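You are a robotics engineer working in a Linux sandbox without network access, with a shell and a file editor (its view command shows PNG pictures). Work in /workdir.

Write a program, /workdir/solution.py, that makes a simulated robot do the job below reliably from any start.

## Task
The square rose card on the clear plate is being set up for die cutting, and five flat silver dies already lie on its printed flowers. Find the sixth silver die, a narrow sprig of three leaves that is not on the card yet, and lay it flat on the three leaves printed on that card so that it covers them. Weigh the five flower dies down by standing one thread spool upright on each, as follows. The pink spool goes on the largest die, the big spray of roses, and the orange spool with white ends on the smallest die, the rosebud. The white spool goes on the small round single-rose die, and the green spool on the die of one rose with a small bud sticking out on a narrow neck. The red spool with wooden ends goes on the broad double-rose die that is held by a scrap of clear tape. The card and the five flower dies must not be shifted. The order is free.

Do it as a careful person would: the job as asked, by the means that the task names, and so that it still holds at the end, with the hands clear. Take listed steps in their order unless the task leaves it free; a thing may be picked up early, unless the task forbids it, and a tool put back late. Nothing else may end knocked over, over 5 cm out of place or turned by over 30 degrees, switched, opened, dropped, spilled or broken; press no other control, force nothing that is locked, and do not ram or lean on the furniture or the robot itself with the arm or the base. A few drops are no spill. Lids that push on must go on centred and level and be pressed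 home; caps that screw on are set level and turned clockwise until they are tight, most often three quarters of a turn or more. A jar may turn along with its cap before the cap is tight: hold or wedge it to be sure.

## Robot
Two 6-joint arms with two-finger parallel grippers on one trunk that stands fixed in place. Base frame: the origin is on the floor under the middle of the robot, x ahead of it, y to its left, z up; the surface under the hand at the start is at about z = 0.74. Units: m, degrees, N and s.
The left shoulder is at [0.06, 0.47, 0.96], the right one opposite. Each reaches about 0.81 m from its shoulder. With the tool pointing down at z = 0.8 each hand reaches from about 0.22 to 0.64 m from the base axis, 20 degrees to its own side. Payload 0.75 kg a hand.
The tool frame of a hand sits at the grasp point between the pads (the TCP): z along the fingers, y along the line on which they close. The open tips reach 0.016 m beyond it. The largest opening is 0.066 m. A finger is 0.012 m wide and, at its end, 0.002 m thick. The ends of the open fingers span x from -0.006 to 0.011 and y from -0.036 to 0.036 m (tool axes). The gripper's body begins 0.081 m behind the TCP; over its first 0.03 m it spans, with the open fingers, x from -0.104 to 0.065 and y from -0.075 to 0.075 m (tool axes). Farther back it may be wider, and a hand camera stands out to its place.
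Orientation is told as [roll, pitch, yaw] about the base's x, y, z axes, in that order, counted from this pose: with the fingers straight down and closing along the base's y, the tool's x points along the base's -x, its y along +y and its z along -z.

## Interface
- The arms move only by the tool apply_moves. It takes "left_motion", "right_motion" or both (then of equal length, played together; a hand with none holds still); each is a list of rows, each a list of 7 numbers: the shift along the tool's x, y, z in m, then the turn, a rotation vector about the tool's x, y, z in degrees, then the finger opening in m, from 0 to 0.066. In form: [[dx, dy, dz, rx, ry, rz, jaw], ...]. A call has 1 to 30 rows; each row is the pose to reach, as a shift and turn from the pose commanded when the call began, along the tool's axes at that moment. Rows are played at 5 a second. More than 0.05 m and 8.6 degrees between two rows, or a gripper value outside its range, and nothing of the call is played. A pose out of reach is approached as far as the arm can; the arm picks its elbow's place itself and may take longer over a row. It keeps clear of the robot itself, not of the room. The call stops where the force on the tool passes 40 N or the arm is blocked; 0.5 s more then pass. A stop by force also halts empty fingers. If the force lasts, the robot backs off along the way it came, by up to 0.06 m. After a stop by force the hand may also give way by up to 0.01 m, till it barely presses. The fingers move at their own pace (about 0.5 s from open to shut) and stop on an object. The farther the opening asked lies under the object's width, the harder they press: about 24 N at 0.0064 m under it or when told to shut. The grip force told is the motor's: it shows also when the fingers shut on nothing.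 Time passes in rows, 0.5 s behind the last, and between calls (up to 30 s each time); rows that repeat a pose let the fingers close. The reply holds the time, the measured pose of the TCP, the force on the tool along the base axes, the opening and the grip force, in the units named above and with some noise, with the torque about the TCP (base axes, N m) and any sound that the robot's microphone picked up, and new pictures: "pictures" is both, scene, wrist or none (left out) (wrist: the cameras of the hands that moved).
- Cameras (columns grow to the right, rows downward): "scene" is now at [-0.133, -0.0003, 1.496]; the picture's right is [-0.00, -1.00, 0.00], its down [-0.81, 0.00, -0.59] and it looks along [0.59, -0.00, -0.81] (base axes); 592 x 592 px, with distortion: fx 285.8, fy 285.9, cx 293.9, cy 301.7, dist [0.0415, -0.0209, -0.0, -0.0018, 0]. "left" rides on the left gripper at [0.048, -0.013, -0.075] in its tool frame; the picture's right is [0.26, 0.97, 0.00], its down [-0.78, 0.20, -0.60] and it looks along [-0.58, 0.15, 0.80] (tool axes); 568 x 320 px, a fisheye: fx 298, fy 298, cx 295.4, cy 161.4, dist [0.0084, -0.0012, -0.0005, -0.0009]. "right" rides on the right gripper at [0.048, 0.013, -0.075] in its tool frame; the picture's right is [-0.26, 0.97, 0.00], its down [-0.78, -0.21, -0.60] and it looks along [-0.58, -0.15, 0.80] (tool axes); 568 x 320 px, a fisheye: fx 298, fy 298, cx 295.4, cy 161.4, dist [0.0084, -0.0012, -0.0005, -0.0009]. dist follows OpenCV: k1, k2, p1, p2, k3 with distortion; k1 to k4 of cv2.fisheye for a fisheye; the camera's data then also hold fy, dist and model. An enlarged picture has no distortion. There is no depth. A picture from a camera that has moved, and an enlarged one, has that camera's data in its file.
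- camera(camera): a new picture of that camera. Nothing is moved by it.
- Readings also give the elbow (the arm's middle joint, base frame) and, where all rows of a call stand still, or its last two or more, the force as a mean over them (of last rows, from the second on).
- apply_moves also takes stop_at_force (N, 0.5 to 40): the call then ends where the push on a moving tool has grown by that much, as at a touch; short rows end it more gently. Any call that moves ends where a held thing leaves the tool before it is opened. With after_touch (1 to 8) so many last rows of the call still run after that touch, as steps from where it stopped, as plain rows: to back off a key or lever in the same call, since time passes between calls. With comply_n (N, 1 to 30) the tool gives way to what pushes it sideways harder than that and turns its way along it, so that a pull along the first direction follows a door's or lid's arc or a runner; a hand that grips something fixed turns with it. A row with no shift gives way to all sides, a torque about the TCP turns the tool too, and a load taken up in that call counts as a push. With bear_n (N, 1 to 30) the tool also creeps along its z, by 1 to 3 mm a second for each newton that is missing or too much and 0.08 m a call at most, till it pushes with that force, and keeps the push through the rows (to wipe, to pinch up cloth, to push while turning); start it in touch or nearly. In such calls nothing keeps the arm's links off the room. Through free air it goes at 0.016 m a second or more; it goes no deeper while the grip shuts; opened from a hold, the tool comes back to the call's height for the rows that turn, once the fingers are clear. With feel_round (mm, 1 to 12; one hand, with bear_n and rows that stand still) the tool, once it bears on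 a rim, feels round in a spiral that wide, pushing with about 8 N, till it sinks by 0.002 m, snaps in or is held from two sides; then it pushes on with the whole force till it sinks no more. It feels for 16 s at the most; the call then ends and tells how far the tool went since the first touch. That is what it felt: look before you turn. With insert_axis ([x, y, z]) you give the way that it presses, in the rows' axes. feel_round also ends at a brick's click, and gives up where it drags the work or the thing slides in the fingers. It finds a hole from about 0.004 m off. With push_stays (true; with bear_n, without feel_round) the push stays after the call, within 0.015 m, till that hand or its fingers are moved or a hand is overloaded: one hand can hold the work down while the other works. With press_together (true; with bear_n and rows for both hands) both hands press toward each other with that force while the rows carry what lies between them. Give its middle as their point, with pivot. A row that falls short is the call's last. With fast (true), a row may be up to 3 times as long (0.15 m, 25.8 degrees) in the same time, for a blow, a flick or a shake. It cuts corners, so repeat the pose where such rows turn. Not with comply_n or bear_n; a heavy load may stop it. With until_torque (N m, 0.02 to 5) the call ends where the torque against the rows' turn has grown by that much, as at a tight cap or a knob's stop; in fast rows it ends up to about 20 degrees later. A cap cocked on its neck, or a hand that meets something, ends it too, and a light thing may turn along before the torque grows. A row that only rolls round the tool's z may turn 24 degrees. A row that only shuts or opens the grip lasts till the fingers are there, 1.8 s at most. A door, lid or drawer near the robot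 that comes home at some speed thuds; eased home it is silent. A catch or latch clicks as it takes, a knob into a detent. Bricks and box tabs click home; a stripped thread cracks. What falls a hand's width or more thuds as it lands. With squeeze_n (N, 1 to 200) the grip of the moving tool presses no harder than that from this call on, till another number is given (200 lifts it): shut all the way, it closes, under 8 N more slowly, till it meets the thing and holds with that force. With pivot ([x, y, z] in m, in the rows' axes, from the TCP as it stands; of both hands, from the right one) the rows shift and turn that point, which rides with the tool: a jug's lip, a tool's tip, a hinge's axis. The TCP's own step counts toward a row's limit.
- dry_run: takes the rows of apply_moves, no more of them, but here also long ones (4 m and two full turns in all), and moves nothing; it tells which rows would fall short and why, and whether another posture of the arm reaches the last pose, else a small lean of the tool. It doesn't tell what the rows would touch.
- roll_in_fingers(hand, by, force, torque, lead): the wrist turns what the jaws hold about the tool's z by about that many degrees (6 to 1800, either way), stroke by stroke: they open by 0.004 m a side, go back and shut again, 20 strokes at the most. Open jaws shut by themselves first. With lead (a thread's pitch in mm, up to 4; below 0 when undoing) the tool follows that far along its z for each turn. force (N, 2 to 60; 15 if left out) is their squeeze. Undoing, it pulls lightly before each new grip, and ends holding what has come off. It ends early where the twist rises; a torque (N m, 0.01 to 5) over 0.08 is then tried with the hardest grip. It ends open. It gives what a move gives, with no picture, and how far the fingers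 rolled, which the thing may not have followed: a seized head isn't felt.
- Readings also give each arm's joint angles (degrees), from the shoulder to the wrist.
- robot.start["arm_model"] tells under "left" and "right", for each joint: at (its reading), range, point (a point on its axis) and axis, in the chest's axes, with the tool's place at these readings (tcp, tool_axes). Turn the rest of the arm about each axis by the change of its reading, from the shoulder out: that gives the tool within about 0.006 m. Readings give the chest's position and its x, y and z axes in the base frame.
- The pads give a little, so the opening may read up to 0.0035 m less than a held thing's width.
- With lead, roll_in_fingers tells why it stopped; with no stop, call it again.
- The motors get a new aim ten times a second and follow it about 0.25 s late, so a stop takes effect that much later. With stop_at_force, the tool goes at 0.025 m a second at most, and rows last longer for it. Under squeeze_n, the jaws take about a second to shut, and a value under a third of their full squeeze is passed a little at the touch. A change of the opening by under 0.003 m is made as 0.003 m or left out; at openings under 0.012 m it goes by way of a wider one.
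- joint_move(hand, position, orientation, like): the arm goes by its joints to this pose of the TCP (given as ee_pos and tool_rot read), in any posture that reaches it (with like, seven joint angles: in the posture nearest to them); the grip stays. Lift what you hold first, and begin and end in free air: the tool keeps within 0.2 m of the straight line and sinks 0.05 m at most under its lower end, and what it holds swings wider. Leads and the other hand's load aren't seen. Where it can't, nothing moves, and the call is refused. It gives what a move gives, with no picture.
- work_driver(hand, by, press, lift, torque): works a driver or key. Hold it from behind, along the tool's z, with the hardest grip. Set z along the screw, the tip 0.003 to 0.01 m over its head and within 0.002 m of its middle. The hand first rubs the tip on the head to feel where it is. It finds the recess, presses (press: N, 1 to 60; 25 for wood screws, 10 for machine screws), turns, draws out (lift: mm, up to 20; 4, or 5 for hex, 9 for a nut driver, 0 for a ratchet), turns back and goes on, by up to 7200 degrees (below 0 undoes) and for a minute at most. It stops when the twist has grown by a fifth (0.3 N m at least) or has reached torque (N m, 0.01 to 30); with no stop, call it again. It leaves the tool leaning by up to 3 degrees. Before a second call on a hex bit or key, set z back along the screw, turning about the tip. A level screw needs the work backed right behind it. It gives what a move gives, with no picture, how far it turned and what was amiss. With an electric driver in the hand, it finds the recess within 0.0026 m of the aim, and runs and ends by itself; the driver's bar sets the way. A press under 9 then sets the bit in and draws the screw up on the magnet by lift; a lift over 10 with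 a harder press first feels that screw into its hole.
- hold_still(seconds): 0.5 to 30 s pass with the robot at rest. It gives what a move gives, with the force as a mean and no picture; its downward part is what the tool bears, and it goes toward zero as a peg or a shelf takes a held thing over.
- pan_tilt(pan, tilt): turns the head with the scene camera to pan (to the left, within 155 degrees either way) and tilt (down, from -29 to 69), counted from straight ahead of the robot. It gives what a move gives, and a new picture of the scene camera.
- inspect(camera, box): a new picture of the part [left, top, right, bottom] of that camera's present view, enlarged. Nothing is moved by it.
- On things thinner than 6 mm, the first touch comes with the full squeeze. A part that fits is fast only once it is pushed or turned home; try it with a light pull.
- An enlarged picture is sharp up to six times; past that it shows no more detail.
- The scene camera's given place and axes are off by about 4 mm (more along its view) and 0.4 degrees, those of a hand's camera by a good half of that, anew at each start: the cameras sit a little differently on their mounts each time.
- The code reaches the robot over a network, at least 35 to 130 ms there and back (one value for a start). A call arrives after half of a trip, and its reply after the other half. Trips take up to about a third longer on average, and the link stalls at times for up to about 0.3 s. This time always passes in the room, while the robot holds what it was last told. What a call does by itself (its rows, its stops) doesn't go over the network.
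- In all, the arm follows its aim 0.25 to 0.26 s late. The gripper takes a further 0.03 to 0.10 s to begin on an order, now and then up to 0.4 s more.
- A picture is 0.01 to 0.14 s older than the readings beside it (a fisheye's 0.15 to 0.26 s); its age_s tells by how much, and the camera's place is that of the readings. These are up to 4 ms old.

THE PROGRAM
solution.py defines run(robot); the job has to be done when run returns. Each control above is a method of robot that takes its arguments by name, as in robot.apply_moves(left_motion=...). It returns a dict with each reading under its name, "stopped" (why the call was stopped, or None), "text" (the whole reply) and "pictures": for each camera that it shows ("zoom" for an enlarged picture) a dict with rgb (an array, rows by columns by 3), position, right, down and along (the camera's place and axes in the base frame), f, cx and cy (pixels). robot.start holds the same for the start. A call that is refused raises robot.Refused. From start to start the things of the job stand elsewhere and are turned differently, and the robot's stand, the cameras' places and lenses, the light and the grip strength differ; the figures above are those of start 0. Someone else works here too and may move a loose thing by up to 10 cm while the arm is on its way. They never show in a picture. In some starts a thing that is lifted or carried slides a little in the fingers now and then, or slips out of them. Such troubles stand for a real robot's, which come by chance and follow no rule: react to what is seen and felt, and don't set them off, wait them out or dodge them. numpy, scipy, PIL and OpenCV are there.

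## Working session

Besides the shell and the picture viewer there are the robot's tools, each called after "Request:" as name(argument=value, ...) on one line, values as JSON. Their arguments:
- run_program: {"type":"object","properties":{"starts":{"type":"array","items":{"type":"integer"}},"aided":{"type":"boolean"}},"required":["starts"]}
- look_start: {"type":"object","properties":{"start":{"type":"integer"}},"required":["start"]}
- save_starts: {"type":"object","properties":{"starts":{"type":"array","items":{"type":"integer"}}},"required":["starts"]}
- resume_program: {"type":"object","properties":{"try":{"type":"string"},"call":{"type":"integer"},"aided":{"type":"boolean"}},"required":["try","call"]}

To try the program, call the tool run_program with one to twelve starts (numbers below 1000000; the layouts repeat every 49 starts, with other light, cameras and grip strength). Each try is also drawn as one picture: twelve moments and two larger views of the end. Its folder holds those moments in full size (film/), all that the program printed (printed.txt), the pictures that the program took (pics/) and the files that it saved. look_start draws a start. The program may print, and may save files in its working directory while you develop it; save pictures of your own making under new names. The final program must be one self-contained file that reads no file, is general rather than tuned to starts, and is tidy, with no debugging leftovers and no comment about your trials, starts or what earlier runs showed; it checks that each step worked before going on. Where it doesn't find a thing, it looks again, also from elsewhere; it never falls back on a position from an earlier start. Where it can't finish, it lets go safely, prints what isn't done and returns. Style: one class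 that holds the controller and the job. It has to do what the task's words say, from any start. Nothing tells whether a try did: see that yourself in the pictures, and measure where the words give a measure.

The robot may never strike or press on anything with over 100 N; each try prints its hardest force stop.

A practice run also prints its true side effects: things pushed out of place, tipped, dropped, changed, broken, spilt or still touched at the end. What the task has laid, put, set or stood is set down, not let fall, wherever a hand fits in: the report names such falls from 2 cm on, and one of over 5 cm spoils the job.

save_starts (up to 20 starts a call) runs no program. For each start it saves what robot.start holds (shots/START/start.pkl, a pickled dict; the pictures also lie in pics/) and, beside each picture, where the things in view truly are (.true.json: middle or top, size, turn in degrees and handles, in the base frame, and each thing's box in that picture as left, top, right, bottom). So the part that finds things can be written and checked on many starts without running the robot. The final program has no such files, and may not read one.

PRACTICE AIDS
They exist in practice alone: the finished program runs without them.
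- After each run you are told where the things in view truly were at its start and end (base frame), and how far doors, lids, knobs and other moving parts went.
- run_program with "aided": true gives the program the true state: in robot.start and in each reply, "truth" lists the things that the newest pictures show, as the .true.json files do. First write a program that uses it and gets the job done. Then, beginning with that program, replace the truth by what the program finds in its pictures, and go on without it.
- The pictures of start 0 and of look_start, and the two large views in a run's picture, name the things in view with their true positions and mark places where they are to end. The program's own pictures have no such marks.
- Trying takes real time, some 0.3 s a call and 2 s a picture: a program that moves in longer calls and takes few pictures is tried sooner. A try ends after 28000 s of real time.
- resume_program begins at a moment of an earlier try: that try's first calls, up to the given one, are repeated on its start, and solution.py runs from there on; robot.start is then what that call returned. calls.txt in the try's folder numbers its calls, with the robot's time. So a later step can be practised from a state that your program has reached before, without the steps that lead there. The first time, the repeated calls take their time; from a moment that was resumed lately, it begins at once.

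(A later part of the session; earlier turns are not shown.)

```bash
cd /workdir; cat src/20_shapes.py | cut -c1-200; cat src/25_const.py src/30_vision.py
```

```text
# Outlines in mm: of the flower dies and the print about the card's middle, of the leaf die about its own.
FLOWER_DIES = {
    "rose spray": outline("""
        18.9,12.9 17.7,4.3 13.7,2.3 13.3,0.5 19.3,-0.5 20.7,-2.9 16.1,-7.5 10.5,-8.9 10.5,-10.5
        19.3,-12.1 27.3,-12.5 28.7,-15.1 27.7,-19.1 29.9,-22.7 32.7,-24.1 32.3,-26.5 28.3,-27.3
        23.3,-25.5 19.9,-25.9 15.3,-19.1 10.3,-14.1 4.3,-12.5 -1.7,-7.9 -2.9,-8.5 -3.1,-12.1
        -4.9,-12.7 -7.7,-9.1 -11.3,-8.1 -9.1,-12.1 -7.9,-22.1 -8.9,-27.1 -13.5,-32.9 -17.1,-29.7
        -21.1,-27.7 -23.7,-21.1 -24.3,-12.5 -26.3,-12.9 -27.5,-15.5 -33.7,-17.7 -38.7,-19.9
        -40.1,-16.1 -39.7,-8.1 -36.3,-2.1 -30.1,2.3 -42.7,13.9 -50.7,15.1 -54.3,13.9 -54.7,17.9
        -57.7,21.9 -59.1,32.9 -62.3,30.7 -70.9,29.5 -70.3,39.9 -72.1,48.9 -70.1,56.9 -62.1,61.9
        -67.7,71.3 -66.3,72.3 -58.3,63.9 -56.3,59.9 -55.5,53.9 -48.7,55.1 -42.7,53.9 -36.7,50.9
        -35.7,60.9 -32.3,65.5 -25.7,67.1 -21.1,65.5 -19.9,54.3 -13.9,54.3 -13.7,60.7 -10.7,61.5
        -9.7,54.5 -3.1,51.9 -0.1,48.9 0.1,45.5 -2.1,43.5 -0.1,33.1 6.3,32.3 17.3,19.9"""),
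    "double rose": outline("""
        71.7,33.9 69.9,25.9 65.7,22.9 62.7,15.9 56.3,14.3 46.9,16.3 42.9,15.3 37.7,18.7 34.9,29.1
        33.9,20.9 31.7,19.7 30.3,21.3 29.9,26.3 24.9,25.5 16.9,32.5 15.9,36.3 11.7,40.5 6.9,39.9
        4.7,42.3 4.3,56.9 8.3,62.3 14.9,64.3 17.3,68.3 25.7,69.5 28.3,71.3 31.3,69.9 34.9,71.5
        40.3,68.9 48.3,68.3 52.3,66.3 54.7,61.9 54.9,52.3 60.3,51.5 65.3,47.5 67.7,41.3 70.3,38.9"""),
    "single rose": outline("""
        71.1,-15.3 67.9,-22.5 61.3,-26.7 57.3,-27.1 51.3,-32.5 47.7,-31.3 45.5,-34.3 43.3,-32.5
        43.7,-29.5 40.7,-23.1 38.1,-22.5 34.1,-16.1 32.7,-9.1 36.5,-5.7 38.3,0.9 51.3,7.5 57.3,6.7
        62.3,2.9 68.9,-8.1 67.9,-12.1"""),
    "rose and bud": outline("""
        -12.7,-53.1 -13.7,-58.1 -16.3,-62.1 -16.9,-67.1 -21.7,-70.1 -29.7,-70.7 -34.3,-73.3
        -39.7,-73.1 -42.3,-71.3 -44.3,-73.5 -47.1,-70.7 -50.7,-70.7 -57.1,-66.1 -61.7,-65.1
        -65.3,-57.7 -64.3,-50.1 -60.3,-44.1 -59.7,-39.7 -53.5,-38.9 -53.5,-37.1 -68.7,-36.9
        -73.1,-32.5 -73.7,-21.7 -70.7,-20.1 -69.1,-15.7 -62.3,-13.1 -59.7,-8.9 -51.7,-9.5
        -45.1,-14.1 -43.9,-23.7 -38.3,-24.3 -37.5,-26.5 -39.7,-28.1 -46.3,-28.7 -46.7,-31.3
        -27.1,-29.5 -23.1,-37.1 -19.1,-47.7 -15.1,-48.9"""),
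    "rosebud": outline("""
        18.7,-42.1 16.7,-44.5 16.1,-48.1 13.3,-48.9 13.3,-53.1 10.3,-56.7 3.9,-59.1 3.7,-63.1
        1.3,-64.1 -0.1,-59.1 -6.7,-50.1 -8.5,-43.1 -8.1,-38.1 -2.7,-32.7 5.3,-32.1 12.3,-33.3
        17.3,-37.7"""),
}
PRINTED_LEAVES = [
    outline("""
        70.1,-38.3 67.7,-43.1 65.7,-48.5 61.3,-52.5 55.9,-53.7 49.9,-52.5 51.3,-48.1 53.7,-42.1
        58.5,-37.5 64.3,-36.5"""),
    outline("""
        47.5,-54.7 41.9,-57.7 36.3,-59.9 31.9,-59.9 26.9,-57.1 23.1,-52.3 28.7,-49.1 34.9,-46.7
        39.5,-47.3 43.9,-50.3"""),
    outline("""
        27.3,-58.7 25.3,-64.1 22.5,-69.5 17.9,-73.1 12.9,-74.1 6.9,-72.9 8.3,-68.1 11.3,-62.1
        16.3,-57.7 21.9,-56.7"""),
]
LEAF_DIE = outline("""
    -26.5,-5.0 -24.1,-5.2 -15.9,-2.8 -10.2,2.8 -8.0,-1.3 -0.9,-4.7 7.0,-4.3 10.9,-2.9 18.6,-6.7
    26.8,-6.5 33.5,-3.8 36.4,0.8 28.5,5.4 26.4,5.9 19.4,5.2 13.9,0.9 11.0,0.8 13.8,4.2 12.9,7.1
    9.4,7.1 6.5,2.4 3.4,7.7 2.2,9.1 -5.8,11.5 -12.8,10.6 -12.5,7.4 -13.4,5.8 -18.8,7.9 -24.9,7.7
    -26.7,7.3 -32.6,3.3 -36.7,-0.8""")

TABLE_Z = 0.7403
CARD_Z = 0.7457
CARD_HALF = 0.0762
DIE_THICK = 0.0008
LID_RADIUS, LID_Z, JAR_RADIUS = 0.0248, 0.836, 0.031

# The leaf die's x runs along the sprig. It is pushed at its far tip and pinched across its near leaf.
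LEAF = "leaf"
LEAF_ON_CARD = flat([0.0384, -0.0555, 0], rad(28))
LEAF_SEEN = 130
LEAF_TIP = np.array([0.0364, 0.0005, 0])
LEAF_PINCH = flat([-0.0253, 0.0011, 0], rad(13))
LEAF_MIDDLES = np.array([[-0.023, 0.0015, 0], [-0.003, 0.003, 0], [0.024, -0.0005, 0]])

SPOOL_RADIUS, SPOOL_HEIGHT, THREAD_RADIUS = 0.014, 0.043, 0.0123
SPOOL_MIDDLE = np.array([0, 0, SPOOL_HEIGHT / 2])
# A spool's rims as (radius, height): top, hole, under the top flange, the thread's lower end, two of the foot.
SPOOL_RIMS = [(0.014, 0.042), (0.003, 0.043), (0.0139, 0.0387), (0.0123, 0.0073), (0.014, 0.0042), (0.014, 0.001)]
# Each spool's die and tints (see spool_tints), the farthest die first.
SPOOLS = {
    "white": ("single rose", (0.08, -0.05, 0.02)),
    "red": ("double rose", (0.98, -0.09, 0.52)),
    "orange": ("rosebud", (0.6, -0.68, 0.03)),
    "pink": ("rose spray", (0.48, 0.13, 0.02)),
    "green": ("rose and bud", (-0.5, -0.52, 0.03)),
}

# The shut finger's silhouette in the tool frame: outer edge, the tip's two corners, far edge.
FINGER = np.array([[12.7, 11.5, -4.1], [9.0, 0.15, 17.4], [-1.1, -0.1, 16.7], [-13.6, 3.3, -18.5]]) / 1000
FINGERTIP = FINGER[1] * [1, 0, 1]
SPOOL_HOLD, LEAF_HOLD = np.array([0.0045, 0, 0.015]), np.array([0.0035, 0, 0.0125])
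PINCH_N, PRESS, ASTRIDE = 7, 0.007, 0.045
OPEN, ROUND_SPOOL, OFF_SPOOL, ROUND_LEAF, SHUT = 0.066, 0.046, 0.038, 0.024, 0.001
HANDS = ("right", "left")
JOINTS = [0, 1, 3, 4, 5, 6]
UPPER_ARM, FOREARM, WRIST_TO_TCP, WRIST_REACH = 0.306, 0.3, 0.2, 0.592
PLATFORM_X, PLATFORM_Z = 0.18, 0.84
CLEAR_Z = 0.89
IMPOSSIBLE = 100
RELAY_X, RELAY_COST = -0.172, 3
TRIES = 6


# ---------------------------------------------------------------- pictures and outline models
# A model maps the thing's pose in the camera to edge points, their tangents and their kinds.

EDGE, TO_PINK, TO_LIGHT, COLOUR = range(4)
PINKNESS = np.float32([0.5, -1, 0.5])


def camera_pose(picture):
    return frame(picture["position"], np.array([picture["right"], picture["down"], picture["along"]]).T)


def pixels(picture, points):
    """Where points given in the camera's frame show in the picture."""
    x, y, z = np.moveaxis(points, -1, 0)
    k = picture.get("dist")
    if picture.get("model") == "fisheye":
        radius = np.maximum(np.hypot(x, y), 1e-9)
        angle = np.arctan2(radius, z)
        scale = angle * np.polyval([*k[::-1], 1], angle ** 2) / radius
        x, y = x * scale, y * scale
    else:
        x, y = x / np.maximum(z, 1e-3), y / np.maximum(z, 1e-3)
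        if k is not None:
            r2 = x * x + y * y
            scale = 1 + r2 * (k[0] + r2 * (k[1] + r2 * k[4]))
            x, y = (x * scale + 2 * k[2] * x * y + k[3] * (r2 + 2 * x * x),
                    y * scale + 2 * k[3] * x * y + k[2] * (r2 + 2 * y * y))
    return np.stack([picture["cx"] + picture["f"] * x, picture["cy"] + picture.get("fy", picture["f"]) * y], -1)


def sample(image, where):
    return cv2.remap(image, np.ascontiguousarray(where, np.float32), None, cv2.INTER_LINEAR)


def make_view(picture, camera):
    """A picture with its camera's pose and the channels in which edges are sought."""
    rgb = cv2.GaussianBlur(picture["rgb"].astype(np.float32), (0, 0), 0.8)
    log = np.log(rgb + 0.08 * np.percentile(rgb.max(2), 85) + 1)
    return SimpleNamespace(picture=picture, camera=camera, rgb=rgb, log=log, light=log.mean(2),
                           pink=log @ PINKNESS,
                           free=np.ones(rgb.shape[:2], np.uint8), fields={})


def hide(view, points, margin=3):
    """Leave out of the view whatever the hull of these world points covers."""
    local = apply(inv(view.camera), points)
    if local[:, 2].min() > 0.005:
        hull = cv2.convexHull(np.int32(np.clip(pixels(view.picture, local), -9999, 9999)))
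        cv2.fillConvexPoly(view.free, hull, 0)
        cv2.polylines(view.free, [hull], True, 0, 2 * margin + 1)
        view.fields.clear()


def gradients(image):
    return (np.atleast_3d(cv2.Sobel(image, cv2.CV_32F, *d, scale=1 / 8)) for d in ((1, 0), (0, 1)))


def edge_lines(image, floor):
    """Each pixel's edge direction with its angle doubled, fading below the contrast `floor`."""
    gx, gy = gradients(image)
    return np.dstack([(gx * gx - gy * gy).mean(2), 2 * (gx * gy).mean(2)]) / (
        (gx * gx + gy * gy).mean(2, keepdims=True) + floor ** 2)


def doubled(normals):
    return np.stack([normals[..., 0] ** 2 - normals[..., 1] ** 2, 2 * normals[..., 0] * normals[..., 1]], -1)


def edge_field(view, kind, blur):
    """Edge directions (doubled where the side does not matter), spread over `blur` pixels."""
    if (kind, blur) not in view.fields:
        if blur:
            field = cv2.GaussianBlur(edge_field(view, kind, 0), (0, 0), blur) * np.hypot(blur, 1.2) / 1.2
        elif kind in (EDGE, COLOUR):
            field = edge_lines(view.light if kind == EDGE else view.log, 0.02) * view.free[..., None]
        else:
            field = np.dstack([*gradients(cv2.GaussianBlur(view.pink, (0, 0), 0.8) if kind == TO_PINK else view.light)])
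            size = norm(field, axis=2, keepdims=True)
            field = field * view.free[..., None] * size / (size ** 2 + 0.04 ** 2)
        view.fields[kind, blur] = field.astype(np.float32)
    return view.fields[kind, blur]


def project_edges(view, pose, points, tangents):
    """Pixels, unit normals and pixels per metre of edge points of a thing at `pose` in the camera."""
    local = apply(pose, points)
    where = pixels(view.picture, local)
    along = (pixels(view.picture, local + 1e-4 * tangents @ pose[:3, :3].T) - where) / 1e-4
    scale = np.maximum(norm(along, axis=-1), 1e-6)
    return where, np.stack([along[..., 1], -along[..., 0]], -1) / scale[..., None], scale


def pixel_jacobian(view, pose, points, where):
    return np.stack([(pixels(view.picture, apply(pose @ twist(step), points)) - where) / 1e-4
                     for step in 1e-4 * np.eye(6)], -1)


def edge_score(view, where, normals, kinds, blur):
    """Mean agreement with the picture's edges of each row of placed edge points."""
    total = 0
    for kind in set(kinds):
        chosen = kinds == kind
        wanted = doubled(normals[chosen]) if kind in (EDGE, COLOUR) else normals[chosen]
        total = total + (sample(edge_field(view, kind, blur), where[:, chosen]) * wanted).sum((1, 2))
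    return total / len(kinds)


def is_free(view, where, border=4):
    height, width = view.free.shape
    inside = np.all((where > border) & (where < [width - 1 - border, height - 1 - border]), -1)
    column, row = np.clip(np.round(where), 0, [width - 1, height - 1]).astype(int).T
    return inside & (view.free[row, column] > 0)


def search(view, pose, model, cov, count=300, tries=900):
    """The twist within `cov` that best lays the model on the edges, by sampling from coarse to fine."""
    random = np.random.default_rng(0)
    points, tangents, kinds = model(pose)
    where, _, scale = project_edges(view, pose, points, tangents)
    weight = np.minimum(scale, 2 * np.median(scale)) * np.where(is_free(view, where, -10), 1, 0.02)
    chosen = np.searchsorted(np.cumsum(weight) / weight.sum(), (np.arange(count) + 0.5) / count)
    points, tangents, kinds = points[chosen], tangents[chosen], kinds[chosen]
    mean, scatter, precision = np.zeros(6), cov, inv(cov)
    for blur in (8, 6, 4, 3, 2, 1.3):
        anchor = mean
        where, normals, _ = project_edges(view, pose @ twist(anchor), points, tangents)
        slope = pixel_jacobian(view, pose @ twist(anchor), points, where).reshape(-1, 6)
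        for _ in range(2):
            guesses = random.standard_normal((tries, 6)) @ np.linalg.cholesky(scatter).T + mean
            guesses[0] = mean
            placed = where + ((guesses - anchor) @ slope.T).reshape(tries, -1, 2)
            score = 400 * edge_score(view, placed, normals, kinds, blur) - (guesses @ precision * guesses).sum(1)
            best = guesses[np.argsort(-score)[:tries // 25]]
            mean, scatter = best[:tries // 80].mean(0), 1.6 * np.cov(best.T) + 0.06 * scatter
    return mean


def nearest_edges(view, where, normals, kinds, reach):
    """Offset along each normal to the strongest edge within reach, and that edge's strength."""
    steps = np.arange(-reach - 3, reach + 3.01, 0.5)
    line = where[:, None] + steps[None, :, None] * normals[:, None]
    side = np.c_[-normals[:, 1], normals[:, 0]][:, None]
    colour = sum(sample(view.log, line + k * side) for k in (-1, 0, 1)) / 3
    light, rise = colour.mean(2), (colour[:, 8:-4] - colour[:, 4:-8]) / 2
    groove = np.maximum(light[:, 9:-3] + light[:, 3:-9] - 2 * light[:, 6:-6], 0) * 0.58
    strength = np.choose(kinds[:, None], [np.hypot(rise.mean(2), groove), rise @ PINKNESS, rise.mean(2),
                                          norm(rise, axis=2) / np.sqrt(3)])
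    peak = np.clip(strength.argmax(1), 1, strength.shape[1] - 2)
    before, at, after = (strength[np.arange(len(peak)), peak + k] for k in (-1, 0, 1))
    offset = steps[6:-6][peak] + 0.25 * np.clip((before - after) / np.minimum(before + after - 2 * at, -1e-9), -1, 1)
    return offset, np.where((at >= before) & (at >= after) & (at > 0.008), at, 0)


def fit(view, guess, model, cov):
    """Fit a model whose world pose is about `guess`, within the covariance `cov` of its own twist.

    Gives the pose, the twist to it, the picture's information on that twist, and the share and
    number of visible edge points that lie on an edge.
    """
    start, precision = inv(view.camera) @ guess, inv(cov)
    shift = search(view, start, model, cov)
    for reach in (4, 3, 2, 2):
        pose = start @ twist(shift)
        points, tangents, kinds = model(pose)
        where, normals, scale = project_edges(view, pose, points, tangents)
        seen = is_free(view, where)
        if seen.sum() < 10:
            return SimpleNamespace(pose=guess, twist=np.zeros(6), info=np.zeros((6, 6)), share=0.0, count=0)
        points, kinds, where, normals, scale = (a[seen] for a in (points, kinds, where, normals, scale))
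        offset, strength = nearest_edges(view, where, normals, kinds, reach)
        slope = np.einsum("ni,nij->nj", normals, pixel_jacobian(view, pose, points, where))
        trust = strength ** 2 / (strength ** 2 + 0.02 ** 2) * np.minimum(1, scale / np.median(scale))
        trust *= min(1, 60 / max(trust.sum(), 1)) / 0.5 ** 2
        step = np.zeros(6)
        for _ in range(6):
            miss = offset - slope @ step
            weight = trust / (1 + (miss / (0.35 * reach)) ** 2) ** 2
            info = slope.T @ (slope * weight[:, None])
            step = np.linalg.solve(info + precision, slope.T @ (weight * offset) - precision @ shift)
        shift = twist_of(twist(shift) @ twist(step))
    good = (strength > 0) & (np.abs(miss) < 1)
    return SimpleNamespace(pose=guess @ twist(shift), twist=shift, info=info, share=good.mean(), count=good.sum())


def from_above(view, centre, xs, ys):
    """A level grid round `centre`, the colours that the view shows there, and where these can be used."""
    grid = np.dstack([*np.meshgrid(xs, ys), np.zeros((len(ys), len(xs)))]) + centre
    local = apply(inv(view.camera), grid)
    where = pixels(view.picture, local)
    usable = cv2.erode(np.uint8(sample(view.free, where) * (local[..., 2] > 0.02)), np.ones((5, 5)))
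    return grid, sample(view.log, where), usable


def match(view, centre, reach, model, attitudes=(FACE_UP,), step=0.001, count=1):
    """The best places for a model's flat outline on the level plane through `centre`, as (score, pose)."""
    points, tangents, _ = model(frame([0, 0, 1], FINGERS_DOWN))
    radius = int(norm(points[:, :2], axis=1).max() / step) + 2
    ticks = np.arange(-(reach // step) - radius, reach // step + radius + 1) * step
    grid, colours, usable = from_above(view, centre, ticks, ticks)
    lines = edge_lines(cv2.GaussianBlur(colours, (0, 0), 0.7), 0.025) * usable[..., None]
    lines = cv2.GaussianBlur(np.float32(lines), (0, 0), 0.9)
    scores = []
    for axes in attitudes:
        column, row = np.round(points @ axes.T / step + radius).astype(int).T[:2]
        kernel = np.zeros((2 * radius + 1, 2 * radius + 1, 2), np.float32)
        np.add.at(kernel, (row, column), -doubled(tangents @ axes.T) / len(points))
        scores.append(cv2.matchTemplate(lines, kernel, cv2.TM_CCORR))
    best, found = np.max(scores, 0), []
    for _ in range(count):
        row, column = np.unravel_index(best.argmax(), best.shape)
        axes = attitudes[np.argmax([score[row, column] for score in scores])]
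        found.append((best[row, column], frame(grid[row + radius, column + radius], axes)))
        cv2.circle(best, (int(column), int(row)), radius, -1, -1)
    return found


def plate_model(parts, spacing):
    """Flat shapes given as (polygon, kind, thickness). An edge that faces the camera shows its wall."""
    rows = []
    for polygon, kind, thickness in parts:
        for a, b in zip(polygon, np.roll(polygon, -1, 0)):
            count = max(1, round(norm(b - a) / spacing))
            rows += [[*(a + (b - a) * (k + 0.5) / count), thickness, *((a - b) / norm(b - a)), 0, kind]
                     for k in range(count)]
    points, tangents, kinds = np.split(np.array(rows), [3, 6], 1)

    def model(pose):
        facing = np.cross(tangents, inv(pose)[:3, 3] - points)[:, 2] > 0
        return points * np.where(facing[:, None], [1, 1, 0.5], 1), tangents, kinds.ravel().astype(int)
    return model


def circle(radius, count=48):
    angle = (np.arange(count) + 0.5) * 2 * np.pi / count
    return radius * np.c_[np.cos(angle), np.sin(angle)]


def spool_model(pose):
    """The rims and flanks of a spool, whose origin is the middle of its foot, that the camera can see."""
    eye = inv(pose)[:3, 3]
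    ring, side, parts = circle(1), eye[:2] / norm(eye[:2]), []
    for index, (radius, height) in enumerate(SPOOL_RIMS):
        near = (ring, ring[::2], ring[ring @ eye[:2] > radius])[min(index, 2)]
        parts.append(np.c_[radius * near, np.full(len(near), height), near[:, 1], -near[:, 0], 0 * near[:, 0]])
    toward = min(THREAD_RADIUS / norm(eye[:2]), 1)
    for sign in (-1, 1):
        flank = THREAD_RADIUS * (toward * side + sign * np.sqrt(1 - toward ** 2) * side[::-1] * [-1, 1])
        parts.append([[*flank, height, 0, 0, 1] for height in np.linspace(0.009, 0.035, 16)])
    points, tangents = np.hsplit(np.vstack(parts), 2)
    shown = spool_shows(eye, points)
    return points[shown], tangents[shown], np.full(shown.sum(), COLOUR)


def spool_shows(eye, points):
    """Whether points on a spool are clear of its top flange as seen from `eye`."""
    under = SPOOL_RIMS[2][1]
    crossing = points + (eye - points) * ((under - points[:, 2]) / (eye[2] - points[:, 2]))[:, None]
    return (points[:, 2] >= under) | (norm(crossing[:, :2], axis=1) > SPOOL_RADIUS + 0.0005)


def spool_tints(view, pose):
    """Log ratios red/green and blue/green of a spool's thread (nan if hidden) and red/blue of its top."""
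    eye, ring = (inv(pose) @ view.camera)[:3, 3], circle(1)
    facing = THREAD_RADIUS * ring[ring @ eye[:2] > 0.6 * norm(eye[:2])]
    thread = np.array([[*point, height] for point in facing for height in np.linspace(0.011, 0.033, 8)])
    colours = []
    for points in (thread[spool_shows(eye, thread)], np.c_[0.009 * ring, np.full(len(ring), SPOOL_HEIGHT)]):
        where = pixels(view.picture, apply(inv(view.camera) @ pose, points))
        where = where[is_free(view, where)]
        colours.append(np.log(np.median(sample(view.rgb, where[None])[0], 0) + 8) if len(where) > 11 else np.full(3, np.nan))
    (red, green, blue), top = colours
    return np.array([red - green, blue - green, top[0] - top[2]])


def finger_corners(opening, side):
    return (FINGER + [0, opening / 2, 0]) * [1, side, 1]


def finger_model(opening):
    points, tangents = [], []
    for side in (-1, 1):
        corners = finger_corners(opening, side)
        for a, b, count, end in zip(corners, corners[1:], (14, 8, 20), (0.06, 0.15, 0.06)):
            points.append(np.linspace(a + end * (b - a), b - end * (b - a), count))
            tangents.append(np.tile(side * (a - b) / norm(b - a), (count, 1)))
    points, tangents = np.vstack(points), np.vstack(tangents)
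    return lambda pose: (points, tangents, np.full(len(points), TO_LIGHT))


CARD_BORDER = CARD_HALF * np.array([[1, 1], [-1, 1], [-1, -1], [1, -1]])
CARD_PARTS = [(CARD_BORDER, TO_PINK, 0)] + [(die, EDGE, DIE_THICK) for die in FLOWER_DIES.values()]
CARD_MODEL = plate_model(CARD_PARTS + [(leaf, EDGE, 0) for leaf in PRINTED_LEAVES], 0.0015)
LEAF_MODEL = plate_model([(LEAF_DIE, EDGE, DIE_THICK)], 0.0007)
LID_MODEL = plate_model([(circle(LID_RADIUS, 120), COLOUR, 0)], 0.002)
SPOOL_TOP_MODEL = plate_model([(circle(radius), COLOUR, 0) for radius, _ in SPOOL_RIMS[:2]], 0.002)
```

```bash
cd /workdir; cat src/40_room.py src/50_ctrl.py src/55_look.py
```

```text
# ---------------------------------------------------------------- room for the hand

def hand_points(opening):
    """Points on the fingers, the gripper's body and the camera, in the tool frame."""
    points = [[x, y, -0.081] for x in np.linspace(-0.104, 0.065, 6) for y in np.linspace(-0.075, 0.075, 7)]
    points += [[0.06, y, -0.068] for y in (-0.03, -0.01, 0.01, 0.03)]
    for back in (0, 0.012, 0.024, 0.04, 0.058, 0.078):
        for x in np.linspace(-0.001 - 0.36 * back, 0.009 + 0.17 * back, 3):
            for y in (0, min(0.002 + 0.53 * back, 0.042)):
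                points += [[x, side * (opening / 2 + y), 0.017 - back] for side in (-1, 1)]
    return np.array(points)


def spool_points(pose):
    return apply(pose, [[*point, height] for point in circle(SPOOL_RADIUS, 12) for height in (0, SPOOL_HEIGHT)])


def leaf_points(pose=np.eye(4)):
    return apply(pose, np.c_[LEAF_DIE, np.zeros(len(LEAF_DIE))])


def clearance(poses, points, obstacles):
    """How near the tool's points come to the robot's platform and to posts given as (x, y, radius, top)."""
    placed = np.vstack([apply(pose, points) for pose in poses])
    least = np.maximum(placed[:, 0] - PLATFORM_X, placed[:, 2] - PLATFORM_Z).min()
    for x, y, radius, top in obstacles:
        least = min(least, np.maximum(np.hypot(placed[:, 0] - x, placed[:, 1] - y) - radius, placed[:, 2] - top).min())
    return least


def along(way, spacing):
    """Poses at about this spacing on the straight lines through the poses of a way."""
    poses = [way[0]]
    for start, goal in zip(way, way[1:]):
        step = gap(goal, start)
        count = int(max(norm(step[:3]), 0.1 * norm(step[3:])) / spacing) + 1
        poses += [nudged(start, step * (k + 1) / count) for k in range(count)]
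    return poses


def free_ways(start, goal, points, obstacles, rises=()):
    """Ways to the goal on which the points keep clear: straight, then round, then over the obstacles."""
    wanted = min(0.012, clearance([start, goal], points, obstacles) - 0.001)
    step, ticks, ways = gap(goal, start), np.arange(-0.18, 0.181, 0.02), [([goal], 0)]
    for via in np.dstack(np.meshgrid(ticks, ticks)).reshape(-1, 2) + (start[:2, 3] + goal[:2, 3]) / 2:
        before, after = norm(via - start[:2, 3]), norm(via - goal[:2, 3])
        axes = nudged(start, step * before / (before + after))[:3, :3]
        ways.append(([frame([*via, max(start[2, 3], goal[2, 3])], axes), goal], before + after))
    ways += [([raised(start, rise), raised(goal, rise), goal], 1 + rise) for rise in rises]
    for way, _ in sorted(ways, key=lambda entry: entry[1]):
        if clearance(along([start, *way], 0.01), points, obstacles) >= wanted:
            yield way


def backed(pose, distance):
    return pose @ frame([0, 0, -distance])


def overhead(pose):
    """The pose drawn back along the fingers till it is above everything on the table."""
    return backed(pose, max(CLEAR_Z - pose[2, 3], 0) / max(-pose[2, 2], 0.6))


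def spool_hold(lean):
    """An upright spool's pose in the frame of a tool that leans so. Its x is the tool's heading."""
    return inv(hand_pose(SPOOL_MIDDLE, 0, lean, SPOOL_HOLD))


def leaf_in(view, middle, reach, heights, count=1):
    """The best fit of the leaf die, with either face up, that the view has on these levels."""
    guesses = [guess for height in heights for face in (FACE_UP, FACE_DOWN)
               for _, guess in match(view, [*middle[:2], height], reach, LEAF_MODEL, turns(5, face), 0.0012, count)]
    cov = spread([0.002, 0.002, 0.0015], [0.01, 0.01, 0.05])
    return max((fit(view, guess, LEAF_MODEL, cov) for guess in guesses), key=lambda found: found.count)


def on_lid(leaf):
    return leaf[2, 3] > LID_Z - 0.02


def leaf_miss(pose, goal):
    """How far the leaf die's outline lies from its goal at the worst, seen from above."""
    return norm(leaf_points(pose)[:, :2] - leaf_points(goal)[:, :2], axis=1).max()


class Trouble(Exception):
    """A step did not work."""


class DieSetter:
    """The arms' controller and the job."""

    def __init__(self, robot):
        self.robot = robot
        self.readings = robot.start
        self.arms = {hand: self.make_arm(hand) for hand in HANDS}
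        self.scene = robot.start["pictures"]["scene"]
        self.scene_fix = np.eye(4)
        self.card = self.jar = None
        self.edge = -np.inf
        self.spools = {}
        self.leaf_laid = False

    # ------------------------------------------------------------ arm model

    def make_arm(self, hand):
        start = self.robot.start
        model = start["arm_model"][hand]
        chest = frame(start["chest position"], np.array(start["chest axes"]).T)
        axes = np.array(model["axis"])[JOINTS] @ chest[:3, :3].T
        tool = chest @ frame(model["tcp"], Rotation.from_matrix(np.array(model["tool_axes"]).T).as_matrix())
        points = apply(chest, np.array(model["point"])[JOINTS])
        # How the tool lies off its reading: joint zeros, wrist sag, tool twist, base twist, a local rest.
        deviations = np.r_[0.012, 0.003, 0.01, 0.03, 0.028, 0.02, 0.033, [0.0025] * 3, [0.003] * 3,
                           0.008, 0.008, 0.003, [0.01] * 3, [0.0014] * 3, [0.003] * 3]
        return SimpleNamespace(
            zero=rad(model["at"])[JOINTS], limits=rad(model["range"])[JOINTS], points=points,
            axes=axes / norm(axes, axis=1, keepdims=True), tool=tool, shoulder=points[1],
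            command=self.read_pose(hand), aim_known=False, opening=OPEN, calibrated=False, taken_at=None,
            mount=inv(self.read_pose(hand)) @ camera_pose(start["pictures"][hand]),
            error=np.zeros(25), cov=np.diag(deviations ** 2), local=np.diag(deviations[19:] ** 2),
            fixed_at=rad(model["at"])[JOINTS])

    def forward(self, hand, joints):
        """The tool's pose as it would be read at these joint angles, and its Jacobian."""
        arm, pose, axes, points = self.arms[hand], np.eye(4), [], []
        for axis, point, angle in zip(arm.axes, arm.points, joints - arm.zero):
            axes.append(pose[:3, :3] @ axis)
            points.append(apply(pose, point))
            rotation = turn(axis * angle)
            pose = pose @ frame(point - rotation @ point, rotation)
        pose = pose @ arm.tool
        return pose, np.vstack([np.cross(axes, pose[:3, 3] - np.array(points)).T, np.transpose(axes)])

    def error_terms(self, hand, joints):
        """The read pose, its Jacobian, and the map from the error's parameters to the tool's true nudge."""
        pose, jacobian = self.forward(hand, joints)
        kept = np.exp(-0.5 * (norm(joints - self.arms[hand].fixed_at) / 0.3) ** 2)
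        terms = np.c_[jacobian, -jacobian[:, 4] * jacobian[2, 4], np.kron(np.eye(2), pose[:3, :3]),
                      adjoint(frame([0.5, 0, TABLE_Z] - pose[:3, 3])), kept * np.eye(6)]
        return pose, jacobian, terms

    def solve(self, hand, goal, joints, true=True):
        """Joint angles near `joints` that truly give the goal (or read as it), or come nearest to it."""
        arm, weights = self.arms[hand], np.repeat([1, WRIST_TO_TCP], 3)
        for _ in range(30):
            pose, jacobian, terms = self.error_terms(hand, joints)
            miss = gap(goal, nudged(pose, terms @ arm.error * true)) * weights
            if norm(miss) < 2e-5:
                break
            jacobian = jacobian * weights[:, None]
            step = np.linalg.solve(jacobian.T @ jacobian + 1e-5 * np.eye(6), jacobian.T @ miss)
            joints = np.clip(joints + step * min(1, 0.4 / np.abs(step).max()), *arm.limits.T)
            joints[2] = max(joints[2], rad(16))
        return joints

    def read_pose(self, hand):
        axes = Rotation.from_euler("xyz", self.readings[hand + "_tool_rot"], degrees=True).as_matrix()
        return frame(self.readings[hand + "_ee_pos"], axes @ FINGERS_DOWN)

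    def joints(self, hand):
        return self.solve(hand, self.read_pose(hand), rad(self.readings[hand + "_joint angles"])[JOINTS], true=False)

    def tool(self, hand):
        """The best estimate of where the tool truly is."""
        return nudged(self.read_pose(hand), self.error_terms(hand, self.joints(hand))[2] @ self.arms[hand].error)

    def strain(self, hand, pose):
        """How awkward a pose is for the arm: up to about 1 is easy."""
        out = pose[:3, 3] - WRIST_TO_TCP * pose[:3, 2] - self.arms[hand].shoulder
        span, azimuth = norm(out), np.arctan2(out[1], out[0])
        if not 0.2 < span < WRIST_REACH:
            return IMPOSSIBLE
        droop = np.arccos((span ** 2 + FOREARM ** 2 - UPPER_ARM ** 2) / (2 * span * FOREARM)) - np.arcsin(out[2] / span)
        along, aside, up = pose[:3, 2] @ turn([0, 0, azimuth]) @ turn([0, droop, 0])
        bend, roll, spin = np.arccos(along), np.arctan2(aside, -up), wrap(heading_of(pose) - azimuth)
        if not rad(24) < bend < rad(118) or abs(roll) > rad(75) or abs(spin) > rad(140):
            return IMPOSSIBLE
        stretch = 0.13 / (1 - (span / (UPPER_ARM + FOREARM)) ** 2)
        return (roll / 0.7) ** 2 + (spin / 1.1) ** 2 + stretch ** 2 + (rad(24) / bend) ** 4

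    def outward(self, hand, point):
        out = np.asarray(point)[:2] - self.arms[hand].shoulder[:2]
        return np.arctan2(out[1], out[0])

    # ------------------------------------------------------------ moving

    def friction_band(self, hand, joints):
        """How far a joint's aim must lie from it to keep it moving backward (row 0) or forward (row 1)."""
        pose = self.forward(hand, joints)[0]
        lever = norm((pose[:3, 3] - WRIST_TO_TCP * pose[:3, 2] - self.arms[hand].shoulder)[:2]) - 0.38
        return rad([[-0.14, -2.1 - 3.6 * lever, -0.85, -0.13, -0.2, -0.17],
                    [0.15, 0.02 - 2.7 * lever, 0.02, 0.13, 0.18, 0.2]])

    def play(self, hand, aims, **options):
        """Send poses as rows, in as many calls as they need."""
        arm = self.arms[hand]
        poses, last = [], arm.command
        for aim in aims:
            step = gap(aim, last)
            count = int(max(norm(step[:3]) / 0.045, norm(step[3:]) / rad(8))) + 1
            poses += [nudged(last, step * (k + 1) / count) for k in range(count)]
            last = aim
        for first in range(0, len(poses), 30):
            steps = [twist_of(inv(arm.command) @ pose) for pose in poses[first:first + 30]]
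            rows = [[*map(float, step[:3]), *map(float, np.degrees(step[3:])), arm.opening] for step in steps]
            self.readings = self.robot.apply_moves(**{hand + "_motion": rows}, **options)
            arm.command = poses[first:first + 30][-1]
            if self.readings["stopped"]:
                arm.command, arm.aim_known = self.read_pose(hand), False
                raise Trouble(f"the {hand} arm was stopped: {self.readings['stopped']}")

    def move(self, hand, *goals, speed=0.12, rest=1, **options):
        """Take the tool through true poses in straight lines, aiming past each joint's sag and friction."""
        arm = self.arms[hand]
        joints = began = self.joints(hand)
        lead = self.solve(hand, arm.command, joints, true=False) - joints
        here, path = self.tool(hand), []
        for goal in goals:
            step = gap(goal, here)
            if goal is not goals[-1] and norm(step) < 0.002:
                continue
            count = int(max(norm(step[:3]), norm(step[3:]) * 0.2) / (speed * 0.2)) + 1
            shares = np.arange(1, count + 1) / count
            if goal is goals[-1] and count > 1:
                shares = 1 - np.linspace(1, 0, count + 3)[1:] ** 1.6
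            for share in shares:
                joints = self.solve(hand, nudged(here, step * share), joints)
                path.append(joints)
            here = goal
        pose, _, terms = self.error_terms(hand, joints)
        if norm(gap(here, nudged(pose, terms @ arm.error))[:3]) > 0.003:
            raise Trouble(f"the {hand} arm cannot reach {np.round(here[:3, 3], 3)}")
        aims, last = [], began
        for joints in path:
            moving = np.abs(joints - last) > rad(0.03)
            side = (joints > last).astype(int)
            lead = np.where(moving, self.friction_band(hand, joints)[side, range(6)], lead)
            if not aims:
                aims.append(self.forward(hand, last + lead)[0])
            aims.append(self.forward(hand, joints + lead)[0])
            last = np.where(moving, joints, last)
        self.play(hand, aims + aims[-1:] * rest, **options)

    def settle(self, hand, goal, across, upright, held=(0, 0, 0), tries=4):
        """Trim the tool's point `held` onto its goal, easing each joint up to the edge of its friction."""
        arm = self.arms[hand]
        for _ in range(tries):
            joints, miss = self.joints(hand), gap(goal @ frame(held), self.tool(hand) @ frame(held))
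            if norm(miss[:2]) < across and abs(miss[2]) < upright and norm(miss[3:]) < rad(1):
                return
            pose, jacobian = self.forward(hand, joints)
            weights = np.array([1, 1, across / upright, 0.05, 0.05, 0.05])
            jacobian = weights[:, None] * (adjoint(frame(-pose[:3, :3] @ held)) @ jacobian)
            lead = self.solve(hand, arm.command, joints, true=False) - joints
            back, forth = self.friction_band(hand, joints)
            step = np.linalg.lstsq(jacobian, weights * miss, rcond=None)[0]
            for _ in range(2):
                slack = np.where(step > 0, forth - lead, lead - back).clip(0)
                cost = np.diag((0.03 + 0.08 * slack / (forth - back)) ** 2)
                step = np.linalg.solve(jacobian.T @ jacobian + cost * 0.3, jacobian.T @ (weights * miss))
            margin = rad([0.07, 0.2, 0.3, 0.1, 0.2, 0.15])
            eased = np.where(step > 0, np.maximum(lead, forth - margin), np.minimum(lead, back + margin))
            lead = np.where(np.abs(step) * norm(jacobian, axis=0) > 0.0002, eased, lead)
            self.play(hand, [self.forward(hand, joints + lead + share * step)[0] for share in (0.3, 1, 1)])

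    def slope(self, hand, point, height):
        """The shift from a point to `height` up the slope on which no joint has to turn back to come down."""
        return height * np.array([*-0.45 * turn([0, 0, self.outward(hand, point)])[:2, 0], 1])

    def ease_in(self, hand, goal, held):
        """Bring the tool's point `held` down its slope to the goal by small steps, with no trim at the end."""
        for _ in range(14):
            miss = gap(goal @ frame(held), self.tool(hand) @ frame(held))[:3]
            if miss[2] > -0.001:
                break
            self.play(hand, [frame(miss * min(0.8, 0.002 / -miss[2])) @ self.arms[hand].command] * 2)
        return norm(miss)

    def still_aim(self, hand):
        """The aim that leaves every joint in the middle of its friction, so that the tool keeps still."""
        joints = self.joints(hand)
        return self.forward(hand, joints + self.friction_band(hand, joints).mean(0))[0]

    def reset_aim(self, hand):
        """Rows count from the arm's aim, which is unknown at first and after a stop. A joint move sets it."""
        arm, aim = self.arms[hand], self.still_aim(hand)
        angles = Rotation.from_matrix(aim[:3, :3] @ FINGERS_DOWN).as_euler("xyz", degrees=True)
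        self.readings = self.robot.joint_move(hand=hand, position=aim[:3, 3].tolist(), orientation=angles.tolist(),
                                              like=self.readings[hand + "_joint angles"])
        arm.command, arm.aim_known = aim, True

    def travel(self, hand, goal):
        """Take the hand to a pose by a way that leads over everything."""
        if not self.arms[hand].aim_known:
            self.move(hand, overhead(self.tool(hand)))
            self.reset_aim(hand)
        self.move(hand, overhead(self.tool(hand)), overhead(goal), goal, speed=0.18)

    def park(self, hand):
        """Take the hand clear of the work and out of the scene camera's way."""
        pose = hand_pose([0.32, 0.78 * self.arms[hand].shoulder[1], 1.0], 0.5 * self.outward(hand, [0.32, 0]), 0)
        if norm(gap(pose, self.tool(hand))) > 0.1:
            self.travel(hand, pose)

    def grip(self, hand, opening, rows=4, **options):
        """Open or shut the fingers with the tool held still."""
        self.arms[hand].opening = float(opening)
        self.play(hand, [self.still_aim(hand)] * rows, **options)

    def opening(self, hand):
        return self.readings[hand + "_opening"]

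    # ------------------------------------------------------------ seeing

    def zoom(self, camera, point, size, pose):
        """An enlarged picture, `size` pixels wide, round a world point; `pose` is the camera's."""
        picture = self.robot.start["pictures"][camera]
        height, width = picture["rgb"].shape[:2]
        size = int(min(size, height))
        corner = np.clip(pixels(picture, apply(inv(pose), point)) - size / 2, 0, [width - size, height - size])
        left, top = map(int, corner)
        return self.robot.inspect(camera=camera, box=[left, top, left + size, top + size])["pictures"]["zoom"]

    def scene_view(self, point, width):
        """An enlarged picture of the scene camera that spans about `width` round a point."""
        camera = self.scene_fix @ camera_pose(self.scene)
        picture = self.zoom("scene", point, self.scene["f"] * width / apply(inv(camera), point)[2], camera)
        return make_view(picture, self.scene_fix @ camera_pose(picture))

    def hand_view(self, hand, point=None, size=200, fingers=False):
        """A new picture of the hand's camera, enlarged round a point if one is given."""
        tool = self.tool(hand)
        camera = tool @ self.arms[hand].mount
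        whole = point is None
        view = make_view(self.robot.camera(camera=hand)["pictures"][hand] if whole
                         else self.zoom(hand, point, size, camera), camera)
        for side in () if fingers else (-1, 1):
            outer, near, far, back = finger_corners(self.opening(hand), side)
            wedge = [near, far, near + 3 * (outer - near), far + 1.9 * (back - far), [0.0, side * 0.07, -0.04]]
            hide(view, apply(tool, wedge), 3 if whole else 6)
        return view

    def find_mount(self, hand):
        """Measure where the camera sits from how it sees its own fingers."""
        arm, total, shift = self.arms[hand], np.zeros((6, 6)), np.zeros(6)
        cov = spread(0.004, 0.004)
        for opening in (0.03, OPEN):
            self.grip(hand, opening)
            view = self.hand_view(hand, fingers=True)
            found = fit(view, self.tool(hand), finger_model(self.opening(hand)), cov)
            if found.share > 0.6:
                total += found.info + inv(cov)
                shift += (found.info + inv(cov)) @ found.twist
        if not total.any():
            raise Trouble(f"the {hand} camera does not see its fingers")
        arm.mount = inv(twist(np.linalg.solve(total, shift))) @ arm.mount

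    def fix_on_card(self, hand, view, model=CARD_MODEL):
        """Correct the arm's error model, and the view's camera pose, by the card in the view."""
        arm, joints = self.arms[hand], self.joints(hand)
        kept = np.exp(-0.5 * (norm(joints - arm.fixed_at) / 0.3) ** 2)
        fade = np.r_[np.ones(19), np.full(6, kept)]
        arm.error, arm.cov, arm.fixed_at = arm.error * fade, arm.cov * np.outer(fade, fade), joints
        arm.cov[19:, 19:] += (1 - kept ** 2) * arm.local + spread(0.0002, 0.001)
        terms = adjoint(inv(self.card) @ frame(self.tool(hand)[:3, 3])) @ self.error_terms(hand, joints)[2]
        cov = 3 * terms @ arm.cov @ terms.T
        found = fit(view, self.card, model, cov)
        if found.share < 0.5 or found.count < 80:
            return False
        arm.cov = inv(inv(arm.cov) + terms.T @ found.info @ terms)
        arm.error = arm.error - arm.cov @ terms.T @ (found.info + inv(cov)) @ found.twist
        view.camera = self.tool(hand) @ arm.mount
        return True


    def calibrate(self, hand):
        """Learn, once, where the hand's camera sits and how the arm lies off its readings."""
        arm = self.arms[hand]
        if arm.calibrated:
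            return
        fixes = 0
        for aside, lean, distance in ((0, 20, 0.15), (25, 30, 0.12), (-20, 10, 0.17), (0, 35, 0.2)):
            heading = self.outward(hand, self.card[:3, 3]) + rad(aside) * np.sign(arm.shoulder[1])
            poses = [backed(hand_pose(self.card[:3, 3], heading, rad(lean + more)), distance) for more in range(0, 30, 4)]
            self.travel(hand, next((pose for pose in poses if self.strain(hand, pose) < IMPOSSIBLE), poses[-1]))
            if not arm.calibrated:
                self.find_mount(hand)
                arm.calibrated = True
            fixes += self.fix_on_card(hand, self.card_view(hand))
            if fixes == 2:
                return
        arm.calibrated = False
        raise Trouble(f"the {hand} camera does not see the card")

    def find_card(self):
        """Find the card, and correct the scene camera so that the card lies level at its known height."""
        for hand in HANDS:
            self.park(hand)
        for y in (0, -0.3, 0.3):
            middle = np.array([0.48, y, CARD_Z])
            _, guess = match(self.scene_view(middle, 0.6), middle, 0.2, CARD_MODEL, turns(3), 0.0025)[0]
            view = self.scene_view(guess[:3, 3], 0.32)
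            found = max((fit(view, guess @ flat([0, 0, 0], quarter * np.pi / 2), CARD_MODEL,
                             spread([0.004, 0.004, 0.006], [0.007, 0.007, 0.03])) for quarter in range(4)),
                        key=lambda found: found.count)
            if found.share > 0.55:
                self.card = flat([*found.pose[:2, 3], CARD_Z], yaw_of(found.pose))
                self.scene_fix = self.card @ inv(found.pose)
                return
        raise Trouble("the card is not to be seen")

    def floor(self, point):
        """The height on which a spool would stand at this place."""
        on_card = np.abs(apply(inv(self.card), [*point[:2], CARD_Z])[:2]).max() < CARD_HALF + 0.01
        return CARD_Z + DIE_THICK if on_card else TABLE_Z

    def spools_in(self, view, middle, reach):
        """The foot and the tints of each upright spool that the view shows."""
        found = []
        for score, top in match(view, [*middle[:2], TABLE_Z + 0.044], reach, SPOOL_TOP_MODEL, count=7):
            if score > 0.45:
                eye, height = view.camera[:3, 3], self.floor(top[:3, 3])
                foot = eye + (top[:3, 3] - eye) * (height + 0.042 - eye[2]) / (top[2, 3] - eye[2]) - [0, 0, 0.042]
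                spool = fit(view, flat(foot), spool_model, spread([0.002, 0.002, 0.0007], 0.004))
                if spool.share > 0.5:
                    found.append((np.array([*spool.pose[:2, 3], height]), spool_tints(view, spool.pose)))
        return found

    def survey(self):
        """Find the spools and tell them apart; look farther out, then with the hands, for any that is missing."""
        found = []
        for look in self.looks(TABLE_Z):
            for foot, tints in self.spools_in(*look):
                if not np.isnan(tints).any() and all(norm(foot - other) > 0.02 for other, _ in found):
                    found.append((foot, tints))
            unlike = np.array([[norm(tints - usual) for _, tints in found] for _, usual in SPOOLS.values()])
            self.spools = {list(SPOOLS)[row]: found[column][0]
                           for row, column in zip(*linear_sum_assignment(unlike ** 2)) if unlike[row, column] < 0.5}
            if len(self.spools) == len(SPOOLS):
                break

    def looks(self, height):
        """Views of the table as (view, middle, reach), the likeliest first."""
        for hand in HANDS:
            self.park(hand)
        for x, y in ((0.42, -0.17), (0.42, 0.19), (0.7, 0), (0.42, -0.55), (0.42, 0.55)):
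            middle = np.array([x, y, height])
            yield self.scene_view(middle, 0.52), middle, 0.24
        for hand in HANDS:
            self.calibrate(hand)
            for x, y in ((0.32, 0.1), (0.45, 0.25)):
                middle = np.array([x, y * np.sign(self.arms[hand].shoulder[1]), height])
                self.travel(hand, backed(hand_pose(middle, self.outward(hand, middle), rad(15)), 0.17))
                yield self.hand_view(hand), middle, 0.15
            self.park(hand)

    def obstacles(self, but=None):
        posts = [(*foot[:2], SPOOL_RADIUS, foot[2] + SPOOL_HEIGHT) for name, foot in self.spools.items() if name != but]
        return posts if self.jar is None else posts + [(*self.jar[:2], JAR_RADIUS, LID_Z)]

    def card_view(self, hand, *hidden):
        """A whole picture of the hand's camera with the spools and other given things left out."""
        view = self.hand_view(hand)
        for points in [spool_points(flat(foot)) for foot in self.spools.values()] + list(hidden):
            hide(view, points)
        return view
```

```bash
cd /workdir; cat dev/dbg.py dev/x5.py dev/x9.py dev/fin.py dev/r.sh
```

```text
import pickle, time, functools
np.set_printoptions(precision=1, suppress=True, linewidth=170)
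_fit, _run = fit, run
SHOTS, LOG, JOB = [], [], []
def log(*a):
    LOG.append(' '.join(str(x) for x in a))
def fit(view, guess, model, cov):
    r = _fit(view, guess, model, cov)
    name = {id(CARD_MODEL): 'card', id(LEAF_MODEL): 'leaf', id(LID_MODEL): 'lid', id(spool_model): 'spool'}.get(id(model), 'other')
    O = inv(view.camera) @ r.pose
    SHOTS.append(dict(name=name, pic=view.picture, camera=view.camera.copy(), guess=guess, cov=cov, pose=r.pose, free=view.free, uv=pixels(view.picture, apply(O, model(O)[0])), share=r.share, scene=view.camera[2, 3] > 1.3))
    if not (name == 'spool' and view.camera[2, 3] > 1.3) and r.share > 0.4 or view.camera[2, 3] < 1.3:
        log('   #%d %s %.2f n%d d' % (len(SHOTS) - 1, name, r.share, r.count), r.twist[:3] * 1000, np.degrees(r.twist[3:]), 'at', r.pose[:3, 3] * 1000, 'yaw %.1f tilt %.1f' % (np.degrees(yaw_of(r.pose)), np.degrees(np.arccos(min(r.pose[2, 2], 1)))))
    return r
def true_of(reply, name):
    return [t for t in reply.get('truth', []) if t['name'].startswith(name)]
TRUTH = {}
def truth_news(reply):
    for t in reply.get('truth') or []:
        if 'centre' in t and any(k in t['name'] for k in ('die', 'spool', 'card', 'bead jar lid')):
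            v = (*t['centre'], t.get('yaw'), t.get('tilt')); old = TRUTH.setdefault(t['name'], [])
            if v not in old:
                if len(old) >= (5 if 'spool' in t['name'] else 1): log('      TRUE', t['name'], v)
                old.append(v)
class Spy:
    def __init__(s, r):
        s.r = r; s.start = dict(r.start); s.n = 0; s.Refused = r.Refused
        if r.start['t'] > 0:
            s.start['pictures'] = {c: r.camera(camera=c)['pictures'][c] for c in ('scene', 'left', 'right')}
    def __getattr__(s, k):
        def call(**kw):
            s.n += 1; r = getattr(s.r, k)(**kw); truth_news(r)
            if r.get('stopped'): log('   STOPPED', s.n, r['stopped'])
            for line in str(r.get('text', '')).splitlines():
                if 'sound' in line or 'heard' in line: log('   SOUND', s.n, line)
            return r
        return call
def traced(name):
    f = getattr(DieSetter, name)
    @functools.wraps(f)
    def g(self, *a, **k):
        r = f(self, *a, **k); tag = '%s c%d t%.0f' % (name, self.robot.n, self.readings['t'])
        if name in ('move', 'settle'):
            G = a[-1] if name == 'move' else a[1]; T = self.tool(a[0]); log(' ', tag, a[0][0], 'to', G[:3, 3] * 1000, 'miss', gap(G, T)[:3] * 1000, 'h%.0f l%.0f' % (np.degrees(heading_of(G)), np.degrees(np.arccos(-G[2, 2]))))
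        elif name == 'ease_in': log(' ', tag, 'miss', gap(a[1] @ frame(a[2]), self.tool(a[0]) @ frame(a[2]))[:3] * 1000, 'elbow %.0f' % np.degrees(self.joints(a[0])[2]))
        elif name in ('grip', 'release'): log(' ', tag, a, self.opening(a[0]))
        elif name == 'survey': log(tag, ' '.join('%s(%.0f,%.0f)' % (k[0], *v[:2] * 1000) for k, v in self.spools.items()))
        elif name == 'route': log(tag, a[0], r.hand, 'cost %.1f' % r.cost, np.degrees([np.arccos(-r.held[2, 2]), r.heading]), r.goal * 1000)
        elif name == 'see_held': log(' ', tag, r[:3, 3] * 1000, r[:3, 2] * 57.3, self.readings[a[0] + '_opening'])
        elif name == 'drag': log(tag, 'tip', apply(self.tool(a[0]), FINGERTIP) * 1000, 'from', apply(a[2][0], FINGERTIP) * 1000, 'to', apply(a[2][-1], FINGERTIP) * 1000, 'F', self.readings[a[0] + '_wrist_force'])
        elif name == 'find_edge': log(tag, a, r)
        elif name == 'see_fallen': log(tag, r[:3, 3] * 1000, 'yaw %.0f' % np.degrees(yaw_of(r)), face_up(r))
        elif name == 'see_overhang': log(' ', tag, r[1] * 1000)
        return r
    setattr(DieSetter, name, g)
for _n in ('ease_in', 'release', 'move', 'settle', 'grip', 'survey', 'route', 'see_held', 'see_overhang', 'find_edge', 'see_fallen'): traced(_n)
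_print = print
def print(*a):
    _print(*a); log('PRINT', *a)
def dump():
    pickle.dump(SHOTS, open('shots.pkl', 'wb')); open('log.txt', 'w').write('\n'.join(LOG) + '\n')
def run(robot):
    try: _run(Spy(robot))
    finally: dump()

def _run(robot):
    J = DieSetter(robot)
    J.grip('right', OPEN, squeeze_n=200)
    J.find_card(); J.survey()
    for _ in range(1):
        if J.attempt(J.lay_leaf): break
    log('laid', J.leaf_laid)

def _run(robot):
    J = DieSetter(robot); hand = 'right'
    if J.opening(hand) < 0.02 and J.opening(hand) > 0.006:
        robot.apply_moves(right_motion=[[0.002, -0.002, 0.005, 0, 0, 6, 0]] + [[0.004, -0.005, 0.01, 0, 0, 12, 0]] * 3 + [[0.004, -0.005, 0.01, 0, 0, 12, 0.03]] * 3)
        J.readings = robot.apply_moves(right_motion=[[0, 0, -0.03, 0, 0, 0, 0.03]] * 3); J.arms[hand].command = J.read_pose(hand)
    J.grip(hand, OPEN, squeeze_n=200)
    J.find_card(); J.survey(); J.calibrate(hand)
    goal = J.card @ LEAF_ON_CARD
    J.attempt(J.slide_leaf, hand, goal, goal, 0.002)
    J.park(hand); J.survey()
import sys,re,glob,numpy as np
# troubles and final errors from the TRUE lines of aided logs
EXP={'rose spray die':(-3,2),'rose and bud die':(-3,-4),'double rose die':(-1,0),'single rose die':(0,1),'rosebud die':(-1,3)}
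for d in sys.argv[1:]:
    L=open(d+'/log.txt').read().splitlines(); C=open(d+'/calls.txt').read().splitlines()
    print('==',d,'calls',len(C), C[-1].split()[1],'s', 'overhang',[l.split('[')[1].split()[0] for l in L if 'see_overhang' in l])
    for l in L:
        if any(k in l for k in ('PRINT','STOPPED','SOUND')) or ('TRUE' in l and 'die' in l and 'leaf' not in l) or ('TRUE' in l and ('card' in l or 'lid' in l)): print('  ',l.strip()[:150])
    print('   last leaf',[l.strip()[19:] for l in L if 'TRUE leaf' in l][-1:])
#!/bin/bash
cd /workdir; d=$(ls -d runs/* | tail -1); grep -v "#\|  move\|survey\|grip\|settle" $d/log.txt | cut -c1-130 | tail -n +${2:-1} | head -${1:-40}
```

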